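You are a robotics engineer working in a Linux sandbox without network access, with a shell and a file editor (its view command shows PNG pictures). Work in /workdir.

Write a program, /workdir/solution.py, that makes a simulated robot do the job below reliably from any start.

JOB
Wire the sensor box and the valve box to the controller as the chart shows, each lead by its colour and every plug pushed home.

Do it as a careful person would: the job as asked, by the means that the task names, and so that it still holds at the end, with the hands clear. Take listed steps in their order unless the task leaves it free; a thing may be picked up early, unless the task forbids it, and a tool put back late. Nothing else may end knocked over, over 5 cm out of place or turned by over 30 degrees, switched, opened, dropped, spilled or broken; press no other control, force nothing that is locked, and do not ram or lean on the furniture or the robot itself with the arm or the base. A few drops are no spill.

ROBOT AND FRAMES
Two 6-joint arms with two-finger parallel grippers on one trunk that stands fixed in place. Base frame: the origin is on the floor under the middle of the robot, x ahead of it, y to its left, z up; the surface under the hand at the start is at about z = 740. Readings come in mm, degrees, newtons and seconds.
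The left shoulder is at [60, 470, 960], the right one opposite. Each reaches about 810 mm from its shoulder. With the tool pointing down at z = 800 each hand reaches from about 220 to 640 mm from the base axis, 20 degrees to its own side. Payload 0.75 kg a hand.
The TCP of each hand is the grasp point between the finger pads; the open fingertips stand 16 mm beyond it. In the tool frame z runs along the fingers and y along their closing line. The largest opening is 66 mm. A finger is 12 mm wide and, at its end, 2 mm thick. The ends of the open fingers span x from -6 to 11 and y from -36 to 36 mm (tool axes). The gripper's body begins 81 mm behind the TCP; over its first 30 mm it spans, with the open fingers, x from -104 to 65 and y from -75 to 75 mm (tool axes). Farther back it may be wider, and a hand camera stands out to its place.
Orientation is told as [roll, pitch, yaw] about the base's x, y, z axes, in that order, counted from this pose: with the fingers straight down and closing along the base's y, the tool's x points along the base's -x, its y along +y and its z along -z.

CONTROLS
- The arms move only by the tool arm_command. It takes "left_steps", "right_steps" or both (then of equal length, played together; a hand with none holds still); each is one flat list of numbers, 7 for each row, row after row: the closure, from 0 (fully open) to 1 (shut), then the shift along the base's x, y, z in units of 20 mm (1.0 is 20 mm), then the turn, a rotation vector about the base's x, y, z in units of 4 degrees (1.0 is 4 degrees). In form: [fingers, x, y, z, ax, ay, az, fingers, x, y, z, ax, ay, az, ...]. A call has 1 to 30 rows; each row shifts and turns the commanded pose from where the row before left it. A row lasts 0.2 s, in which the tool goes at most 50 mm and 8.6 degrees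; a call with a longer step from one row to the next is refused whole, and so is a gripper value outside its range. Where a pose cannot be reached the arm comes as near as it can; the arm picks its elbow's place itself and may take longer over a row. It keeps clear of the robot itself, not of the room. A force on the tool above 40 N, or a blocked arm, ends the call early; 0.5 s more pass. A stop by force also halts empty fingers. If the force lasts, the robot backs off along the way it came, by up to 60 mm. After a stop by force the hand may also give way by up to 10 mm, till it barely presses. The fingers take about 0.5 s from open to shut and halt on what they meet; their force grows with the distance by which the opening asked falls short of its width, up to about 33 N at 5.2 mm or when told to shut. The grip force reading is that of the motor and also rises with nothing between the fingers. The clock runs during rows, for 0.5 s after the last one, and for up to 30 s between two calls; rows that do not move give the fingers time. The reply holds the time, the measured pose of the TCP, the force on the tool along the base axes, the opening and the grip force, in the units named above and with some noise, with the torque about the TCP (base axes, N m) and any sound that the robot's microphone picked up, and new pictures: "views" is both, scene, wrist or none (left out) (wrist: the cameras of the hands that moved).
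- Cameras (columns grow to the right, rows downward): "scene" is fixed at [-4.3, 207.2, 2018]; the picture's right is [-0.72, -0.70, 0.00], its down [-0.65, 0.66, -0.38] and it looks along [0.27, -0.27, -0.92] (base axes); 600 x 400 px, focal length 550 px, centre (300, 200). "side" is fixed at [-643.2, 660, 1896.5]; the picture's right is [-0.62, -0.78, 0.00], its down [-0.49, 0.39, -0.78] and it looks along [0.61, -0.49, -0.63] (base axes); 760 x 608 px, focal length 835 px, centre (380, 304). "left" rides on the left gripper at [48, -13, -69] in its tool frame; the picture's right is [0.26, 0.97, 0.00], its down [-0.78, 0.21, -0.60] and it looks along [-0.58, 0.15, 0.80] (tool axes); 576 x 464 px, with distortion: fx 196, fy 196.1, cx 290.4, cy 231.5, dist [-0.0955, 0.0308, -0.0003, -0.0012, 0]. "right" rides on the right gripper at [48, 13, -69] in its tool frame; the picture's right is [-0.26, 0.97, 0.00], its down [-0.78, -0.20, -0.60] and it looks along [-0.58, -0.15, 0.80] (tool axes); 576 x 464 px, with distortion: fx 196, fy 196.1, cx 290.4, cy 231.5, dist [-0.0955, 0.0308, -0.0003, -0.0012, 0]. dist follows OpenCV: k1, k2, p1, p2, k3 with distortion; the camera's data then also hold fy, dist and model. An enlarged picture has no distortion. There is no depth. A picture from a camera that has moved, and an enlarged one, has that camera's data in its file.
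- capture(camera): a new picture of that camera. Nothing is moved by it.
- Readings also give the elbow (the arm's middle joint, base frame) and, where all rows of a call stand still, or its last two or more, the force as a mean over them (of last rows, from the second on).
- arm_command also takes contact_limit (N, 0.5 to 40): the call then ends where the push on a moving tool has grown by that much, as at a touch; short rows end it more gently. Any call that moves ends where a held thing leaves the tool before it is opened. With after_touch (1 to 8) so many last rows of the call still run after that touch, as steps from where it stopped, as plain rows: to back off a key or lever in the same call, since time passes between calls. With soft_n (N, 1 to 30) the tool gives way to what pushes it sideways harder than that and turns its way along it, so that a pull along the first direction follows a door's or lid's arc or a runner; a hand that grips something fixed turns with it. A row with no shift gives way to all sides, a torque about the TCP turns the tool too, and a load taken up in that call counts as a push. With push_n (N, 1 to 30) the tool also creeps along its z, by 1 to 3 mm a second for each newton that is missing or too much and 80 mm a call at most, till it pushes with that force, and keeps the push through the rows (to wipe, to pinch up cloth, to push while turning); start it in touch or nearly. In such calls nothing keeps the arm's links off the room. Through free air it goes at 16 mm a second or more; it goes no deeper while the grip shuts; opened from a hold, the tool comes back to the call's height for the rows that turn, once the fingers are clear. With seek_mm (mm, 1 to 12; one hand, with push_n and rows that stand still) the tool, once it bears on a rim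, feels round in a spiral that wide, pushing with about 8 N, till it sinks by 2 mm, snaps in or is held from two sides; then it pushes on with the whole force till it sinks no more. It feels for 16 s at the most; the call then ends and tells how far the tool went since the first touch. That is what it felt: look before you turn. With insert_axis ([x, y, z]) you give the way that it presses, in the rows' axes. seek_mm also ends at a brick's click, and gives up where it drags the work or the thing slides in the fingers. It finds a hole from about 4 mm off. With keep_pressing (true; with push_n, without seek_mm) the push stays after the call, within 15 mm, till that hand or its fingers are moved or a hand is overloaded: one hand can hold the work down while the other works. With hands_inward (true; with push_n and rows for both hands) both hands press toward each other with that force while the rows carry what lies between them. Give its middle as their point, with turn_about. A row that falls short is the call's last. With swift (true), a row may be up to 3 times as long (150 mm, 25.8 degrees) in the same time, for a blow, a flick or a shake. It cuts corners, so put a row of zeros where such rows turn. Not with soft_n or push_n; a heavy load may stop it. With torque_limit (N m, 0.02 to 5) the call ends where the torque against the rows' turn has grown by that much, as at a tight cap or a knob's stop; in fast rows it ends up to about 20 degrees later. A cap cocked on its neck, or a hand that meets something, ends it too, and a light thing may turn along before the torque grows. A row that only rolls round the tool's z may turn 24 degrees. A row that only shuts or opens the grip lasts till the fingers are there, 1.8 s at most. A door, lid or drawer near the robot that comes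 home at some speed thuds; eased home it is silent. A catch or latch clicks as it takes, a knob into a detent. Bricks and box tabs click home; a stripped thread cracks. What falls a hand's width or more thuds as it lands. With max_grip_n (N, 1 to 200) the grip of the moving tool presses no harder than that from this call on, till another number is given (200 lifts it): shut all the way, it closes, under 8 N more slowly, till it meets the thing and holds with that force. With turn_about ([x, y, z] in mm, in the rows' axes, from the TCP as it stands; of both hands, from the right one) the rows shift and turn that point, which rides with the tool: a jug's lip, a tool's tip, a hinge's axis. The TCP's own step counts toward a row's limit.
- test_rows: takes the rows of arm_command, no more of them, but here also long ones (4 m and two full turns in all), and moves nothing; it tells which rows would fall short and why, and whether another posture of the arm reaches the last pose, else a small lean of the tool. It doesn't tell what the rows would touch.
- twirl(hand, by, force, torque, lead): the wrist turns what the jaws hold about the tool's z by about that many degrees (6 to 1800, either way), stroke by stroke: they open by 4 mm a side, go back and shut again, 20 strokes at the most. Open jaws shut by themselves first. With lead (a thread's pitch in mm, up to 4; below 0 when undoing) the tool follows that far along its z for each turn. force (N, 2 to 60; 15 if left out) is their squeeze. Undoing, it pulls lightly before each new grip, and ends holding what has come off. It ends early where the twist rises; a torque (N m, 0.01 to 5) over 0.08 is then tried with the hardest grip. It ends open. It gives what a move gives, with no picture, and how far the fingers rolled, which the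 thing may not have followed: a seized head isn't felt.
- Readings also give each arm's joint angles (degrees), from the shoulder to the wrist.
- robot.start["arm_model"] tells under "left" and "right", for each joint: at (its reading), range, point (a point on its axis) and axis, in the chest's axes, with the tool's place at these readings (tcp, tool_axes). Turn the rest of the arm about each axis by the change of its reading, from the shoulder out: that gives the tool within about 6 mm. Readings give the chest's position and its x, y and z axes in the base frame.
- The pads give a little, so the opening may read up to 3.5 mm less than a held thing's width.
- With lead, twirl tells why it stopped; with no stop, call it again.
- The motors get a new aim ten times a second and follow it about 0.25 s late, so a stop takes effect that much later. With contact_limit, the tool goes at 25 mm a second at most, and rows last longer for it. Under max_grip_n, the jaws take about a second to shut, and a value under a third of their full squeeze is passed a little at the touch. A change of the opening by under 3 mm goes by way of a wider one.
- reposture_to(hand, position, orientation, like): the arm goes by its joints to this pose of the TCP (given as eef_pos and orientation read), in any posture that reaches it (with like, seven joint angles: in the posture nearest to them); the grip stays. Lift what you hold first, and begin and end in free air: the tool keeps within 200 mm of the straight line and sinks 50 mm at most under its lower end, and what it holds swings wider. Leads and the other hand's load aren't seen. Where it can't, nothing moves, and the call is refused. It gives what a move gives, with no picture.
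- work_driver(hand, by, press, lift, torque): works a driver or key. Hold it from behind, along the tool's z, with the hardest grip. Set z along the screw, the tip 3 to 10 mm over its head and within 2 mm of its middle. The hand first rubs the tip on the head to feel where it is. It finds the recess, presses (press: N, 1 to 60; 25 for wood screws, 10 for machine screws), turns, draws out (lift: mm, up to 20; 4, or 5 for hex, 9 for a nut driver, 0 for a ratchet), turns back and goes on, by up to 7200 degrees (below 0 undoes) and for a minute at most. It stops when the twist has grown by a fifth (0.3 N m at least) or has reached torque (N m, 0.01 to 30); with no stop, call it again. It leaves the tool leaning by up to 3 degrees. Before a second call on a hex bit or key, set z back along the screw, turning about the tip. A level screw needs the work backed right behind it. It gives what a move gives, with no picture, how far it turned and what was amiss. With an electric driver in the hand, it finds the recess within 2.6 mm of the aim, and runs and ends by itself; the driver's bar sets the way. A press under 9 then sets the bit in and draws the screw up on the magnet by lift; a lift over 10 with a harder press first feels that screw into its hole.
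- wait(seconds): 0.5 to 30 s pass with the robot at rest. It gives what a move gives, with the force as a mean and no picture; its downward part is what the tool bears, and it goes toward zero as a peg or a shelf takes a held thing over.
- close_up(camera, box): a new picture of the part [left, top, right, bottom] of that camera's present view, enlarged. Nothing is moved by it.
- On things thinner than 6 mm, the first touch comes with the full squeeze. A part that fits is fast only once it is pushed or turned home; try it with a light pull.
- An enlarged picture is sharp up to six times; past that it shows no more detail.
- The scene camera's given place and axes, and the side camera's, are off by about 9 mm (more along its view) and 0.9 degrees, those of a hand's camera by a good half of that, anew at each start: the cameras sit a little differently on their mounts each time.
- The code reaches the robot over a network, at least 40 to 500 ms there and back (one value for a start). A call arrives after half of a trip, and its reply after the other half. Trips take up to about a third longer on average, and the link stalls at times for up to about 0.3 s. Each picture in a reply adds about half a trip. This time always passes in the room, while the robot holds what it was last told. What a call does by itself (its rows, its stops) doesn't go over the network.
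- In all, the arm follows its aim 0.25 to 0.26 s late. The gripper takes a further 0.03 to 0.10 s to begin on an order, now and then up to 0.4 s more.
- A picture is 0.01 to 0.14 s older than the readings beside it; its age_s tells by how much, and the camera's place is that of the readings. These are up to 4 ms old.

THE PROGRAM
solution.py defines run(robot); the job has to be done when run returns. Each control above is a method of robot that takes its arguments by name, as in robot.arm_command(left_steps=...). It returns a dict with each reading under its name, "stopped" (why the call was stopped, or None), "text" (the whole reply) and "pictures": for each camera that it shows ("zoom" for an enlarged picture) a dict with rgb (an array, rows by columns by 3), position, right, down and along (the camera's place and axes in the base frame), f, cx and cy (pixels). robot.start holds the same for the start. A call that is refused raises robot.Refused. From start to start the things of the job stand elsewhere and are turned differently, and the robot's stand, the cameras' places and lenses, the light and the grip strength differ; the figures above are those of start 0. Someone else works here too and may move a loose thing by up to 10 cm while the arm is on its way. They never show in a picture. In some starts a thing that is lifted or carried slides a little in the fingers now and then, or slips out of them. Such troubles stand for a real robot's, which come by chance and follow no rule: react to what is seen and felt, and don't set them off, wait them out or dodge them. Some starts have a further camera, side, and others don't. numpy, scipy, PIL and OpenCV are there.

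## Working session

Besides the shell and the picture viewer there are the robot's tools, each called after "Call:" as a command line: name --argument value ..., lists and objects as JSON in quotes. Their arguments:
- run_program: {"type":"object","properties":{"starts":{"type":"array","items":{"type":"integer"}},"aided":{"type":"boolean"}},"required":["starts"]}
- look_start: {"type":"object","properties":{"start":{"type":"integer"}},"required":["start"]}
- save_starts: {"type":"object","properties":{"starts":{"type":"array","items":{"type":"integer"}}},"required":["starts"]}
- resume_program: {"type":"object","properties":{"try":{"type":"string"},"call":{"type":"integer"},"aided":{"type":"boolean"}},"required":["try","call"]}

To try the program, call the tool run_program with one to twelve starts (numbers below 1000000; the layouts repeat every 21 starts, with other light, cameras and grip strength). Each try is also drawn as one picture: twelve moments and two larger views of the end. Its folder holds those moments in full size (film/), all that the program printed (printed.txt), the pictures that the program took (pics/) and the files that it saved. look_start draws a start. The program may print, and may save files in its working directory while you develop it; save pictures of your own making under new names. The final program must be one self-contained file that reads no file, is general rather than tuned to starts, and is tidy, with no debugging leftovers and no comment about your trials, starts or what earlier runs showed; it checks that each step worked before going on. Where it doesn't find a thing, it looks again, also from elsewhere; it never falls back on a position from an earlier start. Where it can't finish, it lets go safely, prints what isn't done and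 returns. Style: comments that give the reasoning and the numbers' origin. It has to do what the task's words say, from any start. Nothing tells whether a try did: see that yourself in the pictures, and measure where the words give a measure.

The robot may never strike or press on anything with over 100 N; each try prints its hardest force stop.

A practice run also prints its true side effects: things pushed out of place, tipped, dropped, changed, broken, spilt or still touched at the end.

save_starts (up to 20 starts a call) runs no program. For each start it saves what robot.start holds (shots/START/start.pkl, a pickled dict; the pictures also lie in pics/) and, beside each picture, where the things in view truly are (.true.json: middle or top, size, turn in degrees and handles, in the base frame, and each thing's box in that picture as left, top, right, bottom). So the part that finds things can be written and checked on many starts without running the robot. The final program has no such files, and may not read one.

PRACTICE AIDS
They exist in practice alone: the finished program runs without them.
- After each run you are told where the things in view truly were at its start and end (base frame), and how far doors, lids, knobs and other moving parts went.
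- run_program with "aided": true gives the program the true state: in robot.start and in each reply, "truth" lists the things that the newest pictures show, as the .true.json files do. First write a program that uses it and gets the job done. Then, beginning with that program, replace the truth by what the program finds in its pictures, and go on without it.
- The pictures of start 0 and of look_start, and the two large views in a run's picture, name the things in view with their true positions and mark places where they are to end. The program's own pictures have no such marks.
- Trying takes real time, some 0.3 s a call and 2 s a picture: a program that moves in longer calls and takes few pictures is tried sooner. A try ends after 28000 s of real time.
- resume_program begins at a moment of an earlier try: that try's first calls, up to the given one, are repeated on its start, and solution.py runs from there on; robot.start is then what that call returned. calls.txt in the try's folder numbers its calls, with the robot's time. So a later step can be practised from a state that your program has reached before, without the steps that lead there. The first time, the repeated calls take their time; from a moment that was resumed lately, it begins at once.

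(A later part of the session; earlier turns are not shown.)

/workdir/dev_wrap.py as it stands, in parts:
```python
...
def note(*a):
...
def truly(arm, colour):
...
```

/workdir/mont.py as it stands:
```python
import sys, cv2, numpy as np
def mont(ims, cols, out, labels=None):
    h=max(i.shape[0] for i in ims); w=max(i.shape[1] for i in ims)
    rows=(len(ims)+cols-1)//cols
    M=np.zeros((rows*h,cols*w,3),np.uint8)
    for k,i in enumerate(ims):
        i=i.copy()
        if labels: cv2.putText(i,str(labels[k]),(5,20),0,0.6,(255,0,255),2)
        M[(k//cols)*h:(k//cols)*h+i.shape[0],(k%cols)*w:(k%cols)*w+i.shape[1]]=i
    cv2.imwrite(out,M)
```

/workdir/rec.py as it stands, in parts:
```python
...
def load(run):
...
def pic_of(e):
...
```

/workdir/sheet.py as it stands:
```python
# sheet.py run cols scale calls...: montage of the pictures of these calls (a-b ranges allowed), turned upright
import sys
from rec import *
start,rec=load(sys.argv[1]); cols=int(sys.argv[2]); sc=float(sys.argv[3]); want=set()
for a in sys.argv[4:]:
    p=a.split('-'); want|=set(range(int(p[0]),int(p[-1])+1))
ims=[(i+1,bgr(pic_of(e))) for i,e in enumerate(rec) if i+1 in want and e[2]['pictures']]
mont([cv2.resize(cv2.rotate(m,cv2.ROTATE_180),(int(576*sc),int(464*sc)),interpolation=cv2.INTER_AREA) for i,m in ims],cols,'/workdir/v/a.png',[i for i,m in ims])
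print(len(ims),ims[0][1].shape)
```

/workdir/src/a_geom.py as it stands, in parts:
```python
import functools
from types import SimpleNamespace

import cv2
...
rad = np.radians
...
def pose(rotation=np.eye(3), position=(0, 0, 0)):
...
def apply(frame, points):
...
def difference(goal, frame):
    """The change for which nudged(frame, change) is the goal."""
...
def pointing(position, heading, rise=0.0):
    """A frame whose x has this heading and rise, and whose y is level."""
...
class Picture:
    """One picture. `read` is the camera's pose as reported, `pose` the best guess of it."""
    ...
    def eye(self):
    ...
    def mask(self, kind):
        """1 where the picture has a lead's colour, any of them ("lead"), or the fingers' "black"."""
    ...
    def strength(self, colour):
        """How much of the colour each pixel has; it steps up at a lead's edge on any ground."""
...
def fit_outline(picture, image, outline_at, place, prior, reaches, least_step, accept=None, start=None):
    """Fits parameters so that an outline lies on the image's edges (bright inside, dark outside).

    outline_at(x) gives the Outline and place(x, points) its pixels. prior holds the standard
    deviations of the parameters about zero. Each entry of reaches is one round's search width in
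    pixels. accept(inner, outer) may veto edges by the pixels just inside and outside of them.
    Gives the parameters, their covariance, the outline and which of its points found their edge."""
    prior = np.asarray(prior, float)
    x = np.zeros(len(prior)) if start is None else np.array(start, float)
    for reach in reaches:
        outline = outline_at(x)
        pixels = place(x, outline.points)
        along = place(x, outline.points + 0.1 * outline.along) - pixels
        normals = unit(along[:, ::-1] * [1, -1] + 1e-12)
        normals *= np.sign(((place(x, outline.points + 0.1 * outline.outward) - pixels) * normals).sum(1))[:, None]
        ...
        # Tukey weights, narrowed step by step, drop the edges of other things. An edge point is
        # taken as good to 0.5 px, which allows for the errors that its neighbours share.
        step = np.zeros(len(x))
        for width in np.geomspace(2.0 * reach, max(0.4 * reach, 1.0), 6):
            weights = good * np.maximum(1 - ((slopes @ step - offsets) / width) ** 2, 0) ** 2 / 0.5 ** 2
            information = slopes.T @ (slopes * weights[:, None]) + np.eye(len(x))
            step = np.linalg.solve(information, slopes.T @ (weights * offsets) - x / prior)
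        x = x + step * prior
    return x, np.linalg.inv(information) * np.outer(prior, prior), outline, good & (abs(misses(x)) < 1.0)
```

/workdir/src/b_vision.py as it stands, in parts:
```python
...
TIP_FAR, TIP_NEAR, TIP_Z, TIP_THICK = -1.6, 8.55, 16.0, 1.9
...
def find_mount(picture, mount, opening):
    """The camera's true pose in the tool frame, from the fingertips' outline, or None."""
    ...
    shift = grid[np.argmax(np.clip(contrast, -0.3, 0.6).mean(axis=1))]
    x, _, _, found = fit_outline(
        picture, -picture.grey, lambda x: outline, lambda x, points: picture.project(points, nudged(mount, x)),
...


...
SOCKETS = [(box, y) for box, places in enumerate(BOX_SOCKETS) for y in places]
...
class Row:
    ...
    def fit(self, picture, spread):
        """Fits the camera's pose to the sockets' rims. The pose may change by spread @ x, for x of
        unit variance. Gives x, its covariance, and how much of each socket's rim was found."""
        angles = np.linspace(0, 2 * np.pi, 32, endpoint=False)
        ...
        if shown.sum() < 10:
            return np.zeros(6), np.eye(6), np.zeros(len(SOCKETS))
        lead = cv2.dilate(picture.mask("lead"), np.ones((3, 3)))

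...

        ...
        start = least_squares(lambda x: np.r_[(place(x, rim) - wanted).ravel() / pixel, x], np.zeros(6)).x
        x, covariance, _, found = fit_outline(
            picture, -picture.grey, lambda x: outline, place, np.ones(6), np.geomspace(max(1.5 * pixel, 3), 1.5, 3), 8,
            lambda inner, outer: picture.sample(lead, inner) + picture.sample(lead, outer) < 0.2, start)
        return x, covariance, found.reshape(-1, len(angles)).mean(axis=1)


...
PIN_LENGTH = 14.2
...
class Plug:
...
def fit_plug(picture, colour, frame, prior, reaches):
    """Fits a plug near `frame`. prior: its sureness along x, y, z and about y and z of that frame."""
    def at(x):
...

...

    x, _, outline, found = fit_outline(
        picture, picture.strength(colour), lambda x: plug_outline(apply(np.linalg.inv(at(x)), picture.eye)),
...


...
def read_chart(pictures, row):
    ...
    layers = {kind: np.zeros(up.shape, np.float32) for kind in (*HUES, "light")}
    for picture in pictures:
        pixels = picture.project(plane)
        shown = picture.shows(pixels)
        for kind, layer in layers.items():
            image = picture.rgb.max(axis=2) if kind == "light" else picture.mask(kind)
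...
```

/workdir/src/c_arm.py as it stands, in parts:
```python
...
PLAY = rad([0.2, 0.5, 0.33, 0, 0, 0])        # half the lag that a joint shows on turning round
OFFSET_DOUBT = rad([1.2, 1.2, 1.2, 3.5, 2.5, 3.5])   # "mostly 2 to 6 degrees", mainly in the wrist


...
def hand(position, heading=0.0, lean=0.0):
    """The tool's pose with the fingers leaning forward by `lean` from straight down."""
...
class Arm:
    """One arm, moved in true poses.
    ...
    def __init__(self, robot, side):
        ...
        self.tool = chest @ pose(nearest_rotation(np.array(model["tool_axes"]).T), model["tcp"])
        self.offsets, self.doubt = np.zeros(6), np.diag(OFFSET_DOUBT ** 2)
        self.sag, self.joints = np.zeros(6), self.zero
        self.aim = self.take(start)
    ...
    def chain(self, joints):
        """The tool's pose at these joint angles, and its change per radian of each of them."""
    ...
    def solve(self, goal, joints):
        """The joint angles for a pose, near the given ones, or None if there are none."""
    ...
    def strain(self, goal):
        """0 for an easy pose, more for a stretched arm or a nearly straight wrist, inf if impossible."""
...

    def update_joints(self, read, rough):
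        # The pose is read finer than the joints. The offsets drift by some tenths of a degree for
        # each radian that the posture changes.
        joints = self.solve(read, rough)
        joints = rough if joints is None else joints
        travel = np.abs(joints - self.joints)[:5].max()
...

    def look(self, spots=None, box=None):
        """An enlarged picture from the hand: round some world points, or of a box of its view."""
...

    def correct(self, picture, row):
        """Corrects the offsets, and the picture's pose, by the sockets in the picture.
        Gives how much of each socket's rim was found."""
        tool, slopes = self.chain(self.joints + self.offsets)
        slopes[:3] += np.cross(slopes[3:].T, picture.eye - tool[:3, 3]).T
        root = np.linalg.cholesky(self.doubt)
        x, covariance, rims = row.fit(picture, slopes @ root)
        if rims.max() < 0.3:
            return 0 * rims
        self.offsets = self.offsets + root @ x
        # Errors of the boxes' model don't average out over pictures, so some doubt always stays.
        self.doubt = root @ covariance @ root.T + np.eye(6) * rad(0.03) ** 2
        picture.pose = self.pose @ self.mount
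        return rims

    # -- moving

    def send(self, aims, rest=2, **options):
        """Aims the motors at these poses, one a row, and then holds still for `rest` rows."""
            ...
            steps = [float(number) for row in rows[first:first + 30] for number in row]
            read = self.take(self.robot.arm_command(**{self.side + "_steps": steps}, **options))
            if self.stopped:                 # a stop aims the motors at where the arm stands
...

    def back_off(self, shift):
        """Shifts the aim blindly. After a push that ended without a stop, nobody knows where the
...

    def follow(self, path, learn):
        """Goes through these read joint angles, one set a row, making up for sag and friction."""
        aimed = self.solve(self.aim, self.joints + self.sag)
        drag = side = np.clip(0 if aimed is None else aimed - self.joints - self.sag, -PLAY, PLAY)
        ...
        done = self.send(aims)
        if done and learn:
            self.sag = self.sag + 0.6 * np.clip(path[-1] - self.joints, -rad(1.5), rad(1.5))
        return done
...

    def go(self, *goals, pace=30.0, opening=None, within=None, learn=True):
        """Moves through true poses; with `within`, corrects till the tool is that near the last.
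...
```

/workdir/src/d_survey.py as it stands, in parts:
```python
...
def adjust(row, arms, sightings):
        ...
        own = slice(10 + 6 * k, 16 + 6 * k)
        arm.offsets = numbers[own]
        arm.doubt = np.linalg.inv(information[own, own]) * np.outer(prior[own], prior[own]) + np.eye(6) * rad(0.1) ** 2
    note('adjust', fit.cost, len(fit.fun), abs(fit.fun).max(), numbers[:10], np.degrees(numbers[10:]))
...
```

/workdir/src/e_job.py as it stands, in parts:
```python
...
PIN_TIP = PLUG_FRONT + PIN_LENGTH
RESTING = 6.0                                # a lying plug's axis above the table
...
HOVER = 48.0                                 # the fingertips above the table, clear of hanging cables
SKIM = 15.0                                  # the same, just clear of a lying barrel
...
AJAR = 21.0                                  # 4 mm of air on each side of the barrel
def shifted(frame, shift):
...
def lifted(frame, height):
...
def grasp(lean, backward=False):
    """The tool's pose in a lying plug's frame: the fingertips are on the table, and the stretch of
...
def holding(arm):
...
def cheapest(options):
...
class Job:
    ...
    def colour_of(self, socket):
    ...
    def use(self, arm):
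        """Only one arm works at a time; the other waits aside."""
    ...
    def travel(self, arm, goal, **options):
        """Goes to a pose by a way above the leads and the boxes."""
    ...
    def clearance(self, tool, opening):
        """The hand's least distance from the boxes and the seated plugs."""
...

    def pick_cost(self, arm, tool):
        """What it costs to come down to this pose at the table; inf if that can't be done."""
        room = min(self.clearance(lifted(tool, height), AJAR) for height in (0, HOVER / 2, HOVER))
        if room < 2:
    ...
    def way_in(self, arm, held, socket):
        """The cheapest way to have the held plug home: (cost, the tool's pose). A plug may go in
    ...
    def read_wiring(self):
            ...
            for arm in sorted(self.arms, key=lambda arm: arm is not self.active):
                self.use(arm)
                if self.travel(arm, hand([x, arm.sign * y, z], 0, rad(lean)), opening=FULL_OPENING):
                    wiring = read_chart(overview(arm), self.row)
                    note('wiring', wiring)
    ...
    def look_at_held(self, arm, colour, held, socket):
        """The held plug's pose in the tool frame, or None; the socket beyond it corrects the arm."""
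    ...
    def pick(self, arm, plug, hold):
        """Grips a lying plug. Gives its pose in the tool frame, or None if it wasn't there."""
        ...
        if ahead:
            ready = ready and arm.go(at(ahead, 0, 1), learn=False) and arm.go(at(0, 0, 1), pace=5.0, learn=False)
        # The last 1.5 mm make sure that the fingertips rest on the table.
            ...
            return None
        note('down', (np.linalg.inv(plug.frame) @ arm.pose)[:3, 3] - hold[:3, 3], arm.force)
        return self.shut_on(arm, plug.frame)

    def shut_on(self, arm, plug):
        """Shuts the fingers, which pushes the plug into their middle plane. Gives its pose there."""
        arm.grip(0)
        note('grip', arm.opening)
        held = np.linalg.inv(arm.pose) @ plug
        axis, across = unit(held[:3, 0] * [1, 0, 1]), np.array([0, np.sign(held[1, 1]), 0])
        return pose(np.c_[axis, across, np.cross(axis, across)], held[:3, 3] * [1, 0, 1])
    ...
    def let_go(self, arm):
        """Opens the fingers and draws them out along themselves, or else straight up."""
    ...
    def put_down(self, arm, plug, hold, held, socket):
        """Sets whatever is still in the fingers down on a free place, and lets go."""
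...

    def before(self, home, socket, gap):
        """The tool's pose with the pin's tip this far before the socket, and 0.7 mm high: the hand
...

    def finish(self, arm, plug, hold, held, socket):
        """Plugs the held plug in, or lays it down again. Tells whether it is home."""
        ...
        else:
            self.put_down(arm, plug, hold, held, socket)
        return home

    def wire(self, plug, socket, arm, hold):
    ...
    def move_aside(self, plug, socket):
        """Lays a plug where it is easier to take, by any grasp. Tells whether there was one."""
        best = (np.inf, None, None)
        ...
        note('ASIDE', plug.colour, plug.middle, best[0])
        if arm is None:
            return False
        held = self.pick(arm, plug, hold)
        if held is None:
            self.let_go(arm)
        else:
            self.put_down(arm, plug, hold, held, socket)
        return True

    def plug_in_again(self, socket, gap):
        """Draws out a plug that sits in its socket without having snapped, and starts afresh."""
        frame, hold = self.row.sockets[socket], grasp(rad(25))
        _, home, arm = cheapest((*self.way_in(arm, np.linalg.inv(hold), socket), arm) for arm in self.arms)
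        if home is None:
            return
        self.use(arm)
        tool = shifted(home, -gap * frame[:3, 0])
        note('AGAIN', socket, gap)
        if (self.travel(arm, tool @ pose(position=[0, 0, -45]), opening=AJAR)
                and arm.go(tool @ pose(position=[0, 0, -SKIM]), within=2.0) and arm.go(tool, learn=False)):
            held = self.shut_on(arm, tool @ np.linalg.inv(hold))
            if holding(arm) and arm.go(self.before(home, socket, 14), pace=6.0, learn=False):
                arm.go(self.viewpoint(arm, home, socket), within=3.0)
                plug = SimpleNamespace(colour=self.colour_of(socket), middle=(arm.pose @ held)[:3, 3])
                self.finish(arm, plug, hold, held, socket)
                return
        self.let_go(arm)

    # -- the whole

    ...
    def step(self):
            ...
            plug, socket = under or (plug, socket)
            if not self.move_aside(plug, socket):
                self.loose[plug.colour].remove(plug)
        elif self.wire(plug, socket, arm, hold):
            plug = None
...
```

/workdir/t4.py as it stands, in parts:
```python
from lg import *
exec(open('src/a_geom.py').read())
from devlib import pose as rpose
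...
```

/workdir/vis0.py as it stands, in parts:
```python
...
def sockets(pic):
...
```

View /workdir/v/a.png

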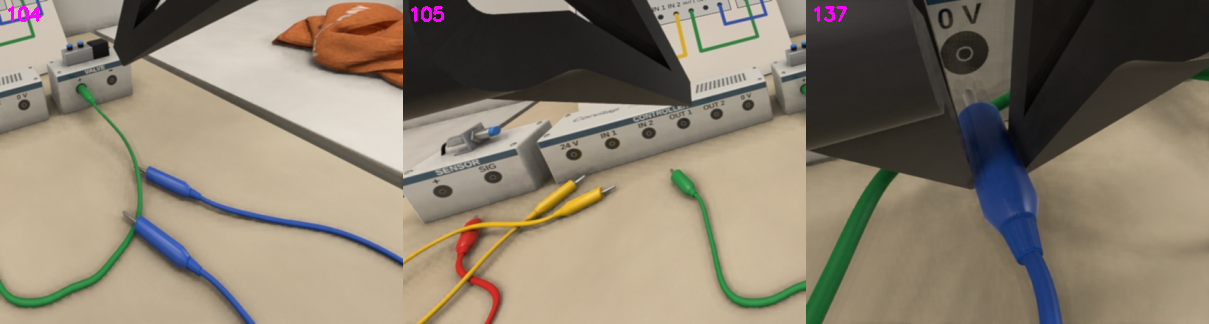

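```bash
cd /workdir && grep -c "slip " runs/012*/log.txt; grep -n "slip None" runs/012*/log.txt | cut -c1-200; cp -r src src_012 && python3 - <<'EOF'
import re
p='src/c_arm.py'; s=open(p).read()
s=s.replace('''OFFSET_DOUBT = rad([1.2, 1.2, 1.2, 3.5, 2.5, 3.5])   # "mostly 2 to 6 degrees", mainly in the wrist
''','''STIFFNESS = 1000.0 * np.array([78, 270, 230, 55, 115, 30])    # N mm a radian: force read against lag
OFFSET_DOUBT = rad([1.2, 1.2, 1.2, 3.5, 2.5, 3.5])            # "mostly 2 to 6 degrees", mainly in the wrist
''')
s=s.replace('''        self.offsets, self.doubt = np.zeros(6), np.diag(OFFSET_DOUBT ** 2)
''','''        self.offsets = self.surveyed = np.zeros(6)
        self.doubt = np.diag(OFFSET_DOUBT ** 2)
''')
a=s.index('    def update_joints'); b=s.index('    def look(')
s=s[:a]+'''    def update_joints(self, read, rough):
        joints = self.solve(read, rough)     # the pose is read finer than the joints
        self.joints = rough if joints is None else joints

'''+s[b:]
a=s.index('    def correct('); b=s.index('    # -- moving')
s=s[:a]+'''    def correct(self, picture, row):
        """Corrects the offsets, and the picture's pose, by the sockets in the picture. Each time
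        it starts from the survey, so that errors can't pile up. Gives how much of each rim was found."""
        tool, slopes = self.chain(self.joints + self.surveyed)
        picture.pose = tool @ self.mount
        slopes[:3] += np.cross(slopes[3:].T, picture.eye - tool[:3, 3]).T
        root = np.linalg.cholesky(self.doubt)
        x, rims = row.fit(picture, slopes @ root)
        found = rims.max() >= 0.3
        self.offsets = self.surveyed + found * root @ x
        picture.pose = self.pose @ self.mount
        note('corr', (self.pose[:3, 3] - tool[:3, 3]), float(rims.max()))
        return rims * found

'''+s[b:]
a=s.index('    def back_off('); b=s.index('    def follow(')
s=s[:a]+'''    def ease(self, shift=np.zeros(3), push=np.zeros(3)):
        """Changes the aim just so that the tool goes on by `shift` and pushes harder by `push`.
        Aiming straight past an obstacle wouldn't push straight, as the joints differ in stiffness."""
        slopes = self.chain(self.joints + self.offsets)[1]
        change = np.linalg.solve(slopes, np.r_[shift, 0, 0, 0]) + slopes[:3].T @ push / STIFFNESS
        aimed = self.solve(self.aim, self.joints + self.sag)
        return aimed is not None and self.send([self.chain(aimed + share * change)[0] for share in (0.3, 0.6, 0.85, 1)], rest=3)

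'''+s[b:]
s=s.replace('''        if done and learn:
            self.sag = self.sag + 0.6 * np.clip(''','''        if done:
            self.sag = self.sag + learn * np.clip(''')
s=s.replace('''        """Goes through these read joint angles, one set a row, making up for sag and friction."""''','''        """Goes through these read joint angles, one set a row, making up for sag and friction.
        The share `learn` of the miss at the end is put down to sag."""''')
s=s.replace("within=None, learn=True)","within=None, learn=0.6)")
s=s.replace("def send(self, aims, rest=2, **options):","def send(self, aims, rest=2):").replace(''': steps}, **options))''',''': steps}))''')
open(p,'w').write(s)

p='src/b_vision.py'; s=open(p).read()
s=s.replace('''unit variance. Gives x, its covariance, and how much''','''unit variance. Gives x, and how much''')
s=s.replace("return np.zeros(6), np.eye(6), np.zeros(len(SOCKETS))","return np.zeros(6), np.zeros(len(SOCKETS))")
s=s.replace('''        x, covariance, _, found = fit_outline(
            picture, -picture.grey, lambda x: outline, place''','''        x, _, found = fit_outline(
            picture, -picture.grey, lambda x: outline, place''')
s=s.replace("return x, covariance, found.reshape","return x, found.reshape")
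s=s.replace("    x, _, _, found = fit_outline(","    x, _, found = fit_outline(").replace("    x, _, outline, found = fit_outline(","    x, outline, found = fit_outline(")
open(p,'w').write(s)
p='src/a_geom.py'; s=open(p).read()
s=s.replace("Gives the parameters, their covariance, the outline and","Gives the parameters, the outline and").replace("return x, np.linalg.inv(information) * np.outer(prior, prior), outline,","return x, outline,")
open(p,'w').write(s)
p='src/d_survey.py'; s=open(p).read()
s=s.replace("        arm.offsets = numbers[own]\n","        arm.offsets = arm.surveyed = numbers[own]\n        # The offsets change by some tenths of a degree with the posture and the load.\n").replace("np.eye(6) * rad(0.1) ** 2","np.eye(6) * rad(0.25) ** 2")
open(p,'w').write(s)

p='src/e_job.py'; s=open(p).read()
s=s.replace("learn=False","learn=0")
s=s.replace('''        for picture in pictures:
            picture.pose = arm.pose @ arm.mount
            arm.correct(picture, self.row)
''','')
s=s.replace('''        self.use(arm)
        stations = [self.row.frame @ hand([-back''','''        self.use(arm)
        arm.offsets = arm.surveyed           # a correction at a socket holds only there
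        stations = [self.row.frame @ hand([-back''')
a=s.index('    def before('); b=s.index('    def finish(')
s=s[:a]+'''    def before(self, home, socket, gap, aside=(0, 0)):
        """The tool's pose with the pin's tip this far before the socket."""
        return shifted(home, self.row.sockets[socket][:3, :3] @ [-PIN_LENGTH - gap, *aside])

    def viewpoint(self, arm, home, socket):
        """A pose before the socket from which the camera sees it between the fingers."""
        return self.before(home, socket, 16, (0, -3)) @ pose(position=[0, 0.4 * arm.mount[1, 3], 0])

    def pin_tip(self, arm, held, socket):
        return apply(np.linalg.inv(self.row.sockets[socket]) @ arm.pose @ held, [PIN_TIP, 0, 0])

    def enter(self, arm, held, home, socket, aside):
        """Creeps up to the socket and slides the pin into its hole, which takes it from 1.5 mm off.
        If it went in, gives the force that friction alone makes the tool read on this way."""
        for limit in (1.2, 1.5, 3.0):
            # Short steps one way keep each joint's friction on one side, so that it can be learnt.
            for gap, learn in ((13, 0.3), (9, 0.6), (6, 0.6), (3.5, 0.4), (1.2, 0)):
                if not (arm.go(self.before(home, socket, gap, aside), learn=learn) and holding(arm)):
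                    return None
                note('  creep', gap, self.pin_tip(arm, held, socket), arm.force)
            tip, idle = self.pin_tip(arm, held, socket), arm.force
            if np.linalg.norm(tip[1:] - aside) < limit:
                # Aimed 4 mm deep, a pin that misses the hole presses with only a few newtons.
                arm.ease(shift=(4 - tip[0]) * self.row.sockets[socket][:3, 0])
                note('enter', tip, self.pin_tip(arm, held, socket), arm.force - idle, truly(arm, self.colour_of(socket)))
                return idle if self.pin_tip(arm, held, socket)[0] > 2 else None
        return None

    def push(self, arm, held, socket, idle):
        """Pushes the plug, whose pin is in the hole, straight in. Tells whether it snapped home."""
        axis = self.row.sockets[socket][:3, 0]

        def press(force):
            return arm.ease(push=0.8 * (force * axis + arm.force - idle))

        # The pin meets the socket's spring at a depth of 10 mm, and 10 to 14 N get it past that.
        arm.ease(shift=5 * axis)
        note('push', 0, self.pin_tip(arm, held, socket), arm.force - idle, arm.heard, truly(arm, self.colour_of(socket)))
        for force in (7, 10, 13, 15, 17, 19, 21, 23, 23):
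            # A tool that goes on past the pin's length has the plug slipping in its fingers.
            if "snap" in arm.heard or not holding(arm) or self.pin_tip(arm, held, socket)[0] > PIN_LENGTH + 4 or not press(force):
                break
            note('push', force, self.pin_tip(arm, held, socket), arm.force - idle, arm.heard, truly(arm, self.colour_of(socket)))
        snapped = "snap" in arm.heard
        if snapped:
            press(13)
            note('push', 13, self.pin_tip(arm, held, socket), arm.force - idle, arm.heard, truly(arm, self.colour_of(socket)))
        press(2)                             # so that the arm doesn't spring forward when it lets go
        return snapped

    def plug_in(self, arm, held, socket):
        """Pushes the held plug home from before its socket, or else draws it back. Gives whether it
        is home, and its pose in the tool frame."""
        pushes = 0
        # If two goes at the middle miss, the pictures are somewhat off: try round it.
        for aside in ((0, 0), (0, 0), (0, -1.3), (1.3, 0.3), (-1.3, 0.3), (0, 1.5)):
            seen = self.look_at_held(arm, self.colour_of(socket), held, socket) if holding(arm) and pushes < 2 else None
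            if seen is None:
                break
            held = seen
            home = self.way_in(arm, held, socket)[1]
            if home is None:
                break
            idle = self.enter(arm, held, home, socket, aside)
            if idle is not None:
                if self.push(arm, held, socket, idle):
                    return True, held
                pushes += 1
            depth = self.pin_tip(arm, held, socket)[0]
            if depth > 2:
                arm.ease(shift=(-8 - depth) * self.row.sockets[socket][:3, 0])
            arm.go(self.before(home, socket, 12), self.viewpoint(arm, home, socket), pace=6.0, learn=0)
        return False, held

'''+s[b:]
s=s.replace('''        note('down', (np.linalg.inv(plug.frame) @ arm.pose)[:3, 3] - hold[:3, 3], arm.force)
        return self.shut_on(arm, plug.frame)
''','''        note('down', (np.linalg.inv(plug.frame) @ arm.pose)[:3, 3] - hold[:3, 3], arm.force)
        held = self.shut_on(arm, plug.frame)
        # A cable that lies over the pin would be lifted too, and keep the plug from going home.
        crossed = np.any((abs(cables[:, 1]) < 12) & (abs(cables[:, 0] - 8) < PIN_TIP - 4))
        if crossed and holding(arm) and self.pick_cost(arm, at(-28, 0, 2)) < np.inf:
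            note('draw back')
            arm.go(at(-4, 0, 2), at(-28, 0, 2), pace=8.0, learn=0)
        return held
''')
s=s.replace('''        if arm is None:
            return False
        held = self.pick(arm, plug, hold)
        if held is None:
            self.let_go(arm)
        else:
            self.put_down(arm, plug, hold, held, socket)
        return True
''','''        if arm is None:
            return self.rake(plug)
        held = self.pick(arm, plug, hold)
        if held is None:
            self.let_go(arm)
        else:
            self.put_down(arm, plug, hold, held, socket)

    def rake(self, plug):
        """Draws a plug that lies too near the boxes to be gripped away from them, with the shut
        fingertips. They come down as far beyond it as there is room, tilted toward the boxes."""
        self.loose[plug.colour].remove(plug)
        inward, best = self.row.frame[:3, 0], (np.inf, None, None)
        for beyond, along, heading, arm in itertools.product((14, 9, 5, 1), (0, -12, 12, -24), (0, 45, -45, 90, -90), self.arms):
            cost = (14 - beyond) / 2 + abs(along) / 12
            if cost < best[0]:
                tip = lifted(plug.frame, -RESTING) @ [along, 0, 0, 1]
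                tool = (pointing(tip[:3] + beyond * inward, self.row.numbers[3], rad(28)) @ hand([0, 0, 0], rad(heading))
                        @ pose(position=[-(TIP_FAR + TIP_NEAR) / 2, 0, -TIP_Z - 2]))
                cost += self.pick_cost(arm, tool, 0) + arm.strain(shifted(tool, -60 * inward))
                best = cheapest([best, (cost, arm, tool)])
        _, arm, tool = best
        note('RAKE', plug.colour, plug.middle, best[0], arm and tool[:3, 3])
        if arm is not None:
            self.use(arm)
            if self.travel(arm, lifted(tool, HOVER), opening=0.0, within=3.0) and arm.go(lifted(tool, SKIM + 3), within=2.0):
                arm.go(lifted(tool, 3), shifted(tool, -10 * inward), shifted(tool, -60 * inward), pace=5.0, learn=0)
            arm.go(lifted(arm.pose, HOVER), learn=0)
''')
s=s.replace('''"""Lays a plug where it is easier to take, by any grasp. Tells whether there was one."""''','''"""Lays a plug where it is easier to take, by any grasp."""''')
s=s.replace('''            if not self.move_aside(plug, socket):
                self.loose[plug.colour].remove(plug)
''','''            self.move_aside(plug, socket)
''')
s=s.replace('''    def pick_cost(self, arm, tool):''','''    def pick_cost(self, arm, tool, opening=AJAR):''').replace("self.clearance(lifted(tool, height), AJAR) for","self.clearance(lifted(tool, height), opening) for")
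s=s.replace('''            self.put_down(arm, plug, hold, held, socket)
            return False
        return self.finish''','''            self.put_down(arm, plug, hold, held, socket)
            return False
        return self.finish''')
open(p,'w').write(s)
p='src/a_geom.py'; s=open(p).read()
s=s.replace("import functools\n","import functools\nimport itertools\n"); open(p,'w').write(s)
EOF
grep -n "fit_outline(" src/*.py; ./build.sh; cat t19.py | head -40
```

```text
runs/012_start13/log.txt:53
runs/012_start3/log.txt:22
runs/012_start7/log.txt:34
runs/012_start8/log.txt:23
runs/012_start13/log.txt:59:[101] slip None rim 1.00 [(470, 231, 770, 0, 2), (384, 57, 746, -54, 0)]
runs/012_start13/log.txt:82:[142] slip None rim 1.00 [(500, 240, 776, 1, 0), (470, 58, 769, 1, 3)]
runs/012_start13/log.txt:177:[312] slip None rim 1.00 [(468, 11, 767, -1, 1), (469, -100, 746, -14, 0)]
runs/012_start13/log.txt:192:[336] slip None rim 0.34 [(494, 19, 780, -3, -8), (469, -100, 746, -20, 0)]
runs/012_start13/log.txt:208:[363] slip None rim 0.00 [(494, 19, 780, -4, -9), (469, -99, 746, -23, 0)]
runs/012_start3/log.txt:116:[191] slip None rim 0.19 [(502, 69, 791, -1, -69), (434, -20, 747, -53, -4)]
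runs/012_start3/log.txt:118:[196] slip None rim 1.00 [(465, 63, 769, 1, -65), (433, -22, 747, -45, -3)]
runs/012_start3/log.txt:123:[205] slip None rim 0.97 [(464, 61, 772, 0, -65), (434, -23, 747, -44, -3)]
runs/012_start7/log.txt:244:[401] slip None rim 0.62 [(500, 117, 776, 1, 0), (466, -66, 777, 0, -48)]
runs/012_start7/log.txt:279:[475] slip None rim 0.38 [(500, 117, 776, 1, 0), (469, -62, 769, 2, -29)]
runs/012_start7/log.txt:285:[482] slip None rim 0.00 [(500, 117, 776, 1, 0), (505, -68, 775, -2, -65)]
runs/012_start7/log.txt:287:[488] slip None rim 0.00 [(500, 117, 776, 1, 0), (446, -100, 767, -3, -59)]
runs/012_start7/log.txt:300:[511] slip None rim 1.00 [(500, 117, 776, 0, 0), (507, -19, 779, 4, -70)]
runs/012_start7/log.txt:326:[561] slip None rim 0.00 [(501, 390, 776, 0, 0), (468, 246, 782, -8, 42)]
runs/012_start7/log.txt:331:[566] slip None rim 0.00 [(501, 390, 776, 0, 0), (505, 246, 773, -9, 71)]
runs/012_start7/log.txt:333:[571] slip None rim 0.00 [(501, 390, 776, 0, 0), (465, 244, 780, -8, 70)]
runs/012_start7/log.txt:340:[584] slip None rim 0.00 [(501, 390, 776, 0, 0), (465, 245, 782, -8, 74)]
runs/012_start8/log.txt:239:[375] slip None rim 0.00 [(500, 190, 776, 180, 0), (457, 9, 773, 145, -51)]
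runs/012_start8/log.txt:277:[446] slip None rim 1.00 [(500, 190, 776, 181, 0), (459, 7, 763, 147, -40)]
runs/012_start8/log.txt:282:[451] slip None rim 0.00 [(500, 190, 776, 181, 0), (504, 6, 782, 136, -71)]
runs/012_start8/log.txt:303:[483] slip None rim 0.00 [(500, 190, 776, 180, 0), (502, 19, 781, 43, -65)]
src/a_geom.py:181:def fit_outline(picture, image, outline_at, place, prior, reaches, least_step, accept=None, start=None):
src/b_vision.py:32:    x, _, found = fit_outline(
src/b_vision.py:133:        x, _, found = fit_outline(
src/b_vision.py:228:    x, outline, found = fit_outline(
built
exec(open('src_all.py').read())
from rec import *
import time,json
start,rec=load('011_start7')
class R: pass
r=R(); r.start=start
j=Job(r); j.row=Row([514.6,140,776,0,0,0,0,0,0,0]); j.wiring={"red": (0, 2), "yellow": (1, 4), "green": (5, 8), "blue": (7, 9)}
for x, y, z, lean in ((380, 120, 1070, 55), (330, 40, 1020, 62), (300, 220, 1100, 58), (400, 60, 980, 70)):
    print([None if a.posture(hand([x,a.sign*y,z],0,rad(lean))) is None else np.degrees(a.posture(hand([x,a.sign*y,z],0,rad(lean)))).round() for a in j.arms])
class P:
    def __init__(s,c,x,y,h): s.colour=c; s.frame=pointing([x,y,746],rad(h)); s.middle=s.frame[:3,3]
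for c,x,y,h in (('red',314,370,30),('red',344,305,30),('yellow',460,309,-16),('yellow',443,251,-16),('green',437,77,0),('green',453,19,0),('blue',451,-64,0),('blue',449,-125,0)):
    j.loose[c].append(P(c,x,y,h))
for k in range(8):
    t=time.time(); (p,s),u=j.next_step(); c,a,h=j.best_grasp(p,s); print(p.colour,p.middle,s,u,c,a.side,time.time()-t)
    if k==4:
        for hd in (0,100,150,180):
            q=P('red',420,100,hd); t=time.time(); best=(np.inf,)
            for lean, backward in ((20, False), (10, False), (0, False), (0, True), (10, True), (20, True)):
                for arm in j.arms:
                    hold = grasp(rad(lean), backward); cost = j.pick_cost(arm, q.frame @ hold)
                    if cost < best[0]:
                        c2,tool=j.free_place(arm, q, hold, 2, arm.posture(q.frame @ hold))
                        if tool is not None: best=cheapest([best,(cost+c2,arm.side,lean,backward,(tool@np.linalg.inv(hold))[:3,3],np.degrees(heading_of(tool@np.linalg.inv(hold))))])
            print('aside',hd,best,time.time()-t)
        t=np.linspace(-40,40,80)
        print(j.way_down(a,p,h,np.c_[t,0.3*t-2,20+.2*t]), j.way_down(a,p,h,np.c_[0*t,t,8-.2*abs(t)]), j.way_down(a,p,h,np.zeros((0,3))))
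    j.loose[p.colour].remove(p); j.seated.add(s); j.active=a
```

```bash
cd /workdir && sed -n '58p;81p;176p' runs/012_start13/log.txt; python3 sheet.py 012_start13 3 0.8 101 142 312; cat rec.py src_all.py
```

```text
[101] held [(54, 11, 20), (53, 11, 20), (53, 11, 20), (59, 2, 17), (53, 11, 20)]
[142] held [(49, 11, 15), (50, 11, 16), (48, 11, 14), (50, 11, 16), (54, 1, 11)]
[312] held [(19, 3, 8), (20, 3, 8), (20, 3, 8), (18, 3, 8), (23, 2, 3)]
3 (461, 576, 3)
import pickle, cv2, numpy as np, glob
from mont import mont
def load(run):
    start,rec=pickle.load(open(glob.glob(f'/workdir/runs/*{run}/rec.pkl')[-1],'rb')); return start,rec
def pic_of(e):
    for c,p in e[2]['pictures'].items():
        p=dict(p); p['rgb']=cv2.imdecode(p['rgb'],1); return p
def bgr(p): return np.ascontiguousarray(p['rgb'][...,::-1])
import glob
for f in sorted(glob.glob('/workdir/src/*.py')): exec(compile(open(f).read(),f,'exec'))
np.set_printoptions(precision=2,suppress=True,linewidth=200)
def note(*a): print(*a)
def truly(*a): return ''
```

View /workdir/v/a.png

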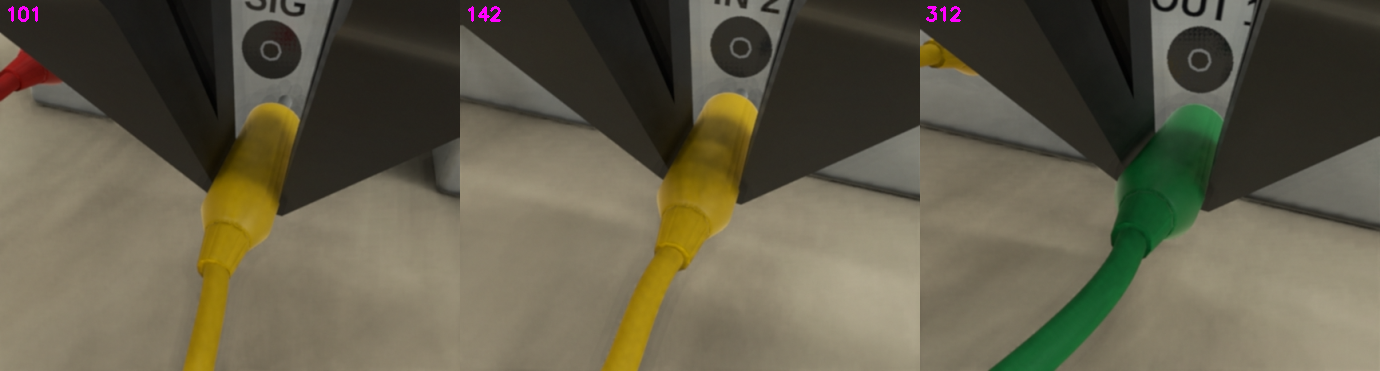

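```bash
cd /workdir && cat > t40.py <<'EOF'
# t40.py run calls... : refit held plugs offline, overlay
import sys,re,pickle
exec(open('src_all.py').read())
from rec import *
def note(*a): pass
def held_cases(run):
    start,rec=load(run); poses,row=pickle.load(open(f'runs/{run}/poses.pkl','rb'))
    class R: pass
    r=R(); r.start=start; arms={s:Arm(r,s) for s in('left','right')}
    done=set()
    for i,(n,kw,rp) in enumerate(rec):
        if n=='close_up' and kw['camera'] not in done:
            a=arms[kw['camera']]; m=find_mount(Picture(pic_of(rec[i])),a.told_mount,rec[i-1][2][a.side+'_gripper_width'])
            if m is not None: a.mount=m; done.add(a.side)
    for l in open(f'runs/{run}/log.txt'):
        w=l.split()
        if len(w)>2 and w[1]=='STEP' and w[-1]!='None': col,lean=w[2],float(w[-1])
        if len(w)>2 and w[1]=='held':
            k=int(w[0][1:-1]); p=Picture(pic_of(rec[k-1])); p.pose=poses[k]; a=arms[rec[k-1][1]['camera']]
            yield k,p,col,p.pose@np.linalg.inv(a.mount)@np.linalg.inv(grasp(rad(lean))),lean
if __name__=='__main__':
    ims=[]
    _fo=fit_outline
    for k,p,col,exp,lean in held_cases(sys.argv[1]):
        if str(k) not in sys.argv[2:]: continue
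        last={}
        def fit_outline(*a,**kw):
            r=_fo(*a,**kw); last['r']=r; last['px']=a[3](r[0],r[1].points); return r
        pixel = p.f / np.linalg.norm(exp[:3, 3] - p.eye)
        pl=fit_plug(p,col,exp,[5, 0.3, 4, rad(12), rad(1.5)], np.geomspace(2 * pixel, 2, 5))
        print(k,col,lean,pixel,pl.edges,pl.front,pl.back,difference(pl.frame,exp))
        for src in (p.rgb[...,::-1], np.dstack([p.mask(col)*200]*3), np.dstack([np.clip(p.strength(col)*2+40,0,255)]*3)):
            im=cv2.resize(src.astype(np.uint8),None,fx=2,fy=2)
            for q,f in zip(last['px'],last['r'][2]): cv2.circle(im,(int(2*q[0]+.5),int(2*q[1]+.5)),2,(255,0,255) if f else (0,0,255),-1)
            c=(2*last['px'].mean(0)).astype(int); ims.append(im[max(c[1]-230,0):,max(c[0]-200,0):][:460,:400][::-1,::-1].copy())
    mont(ims,3,'v/a.png',None)
EOF
python3 t40.py 012_start13 312 101
```

```text
101 yellow 20.0 6.1913834072445715 54 11 20 [ 0.44 -0.09  0.79  0.    0.   -0.  ]
312 green 35.0 7.182293807184342 18 3 8 [ 2.13  1.15 -1.02 -0.   -0.03  0.02]
```

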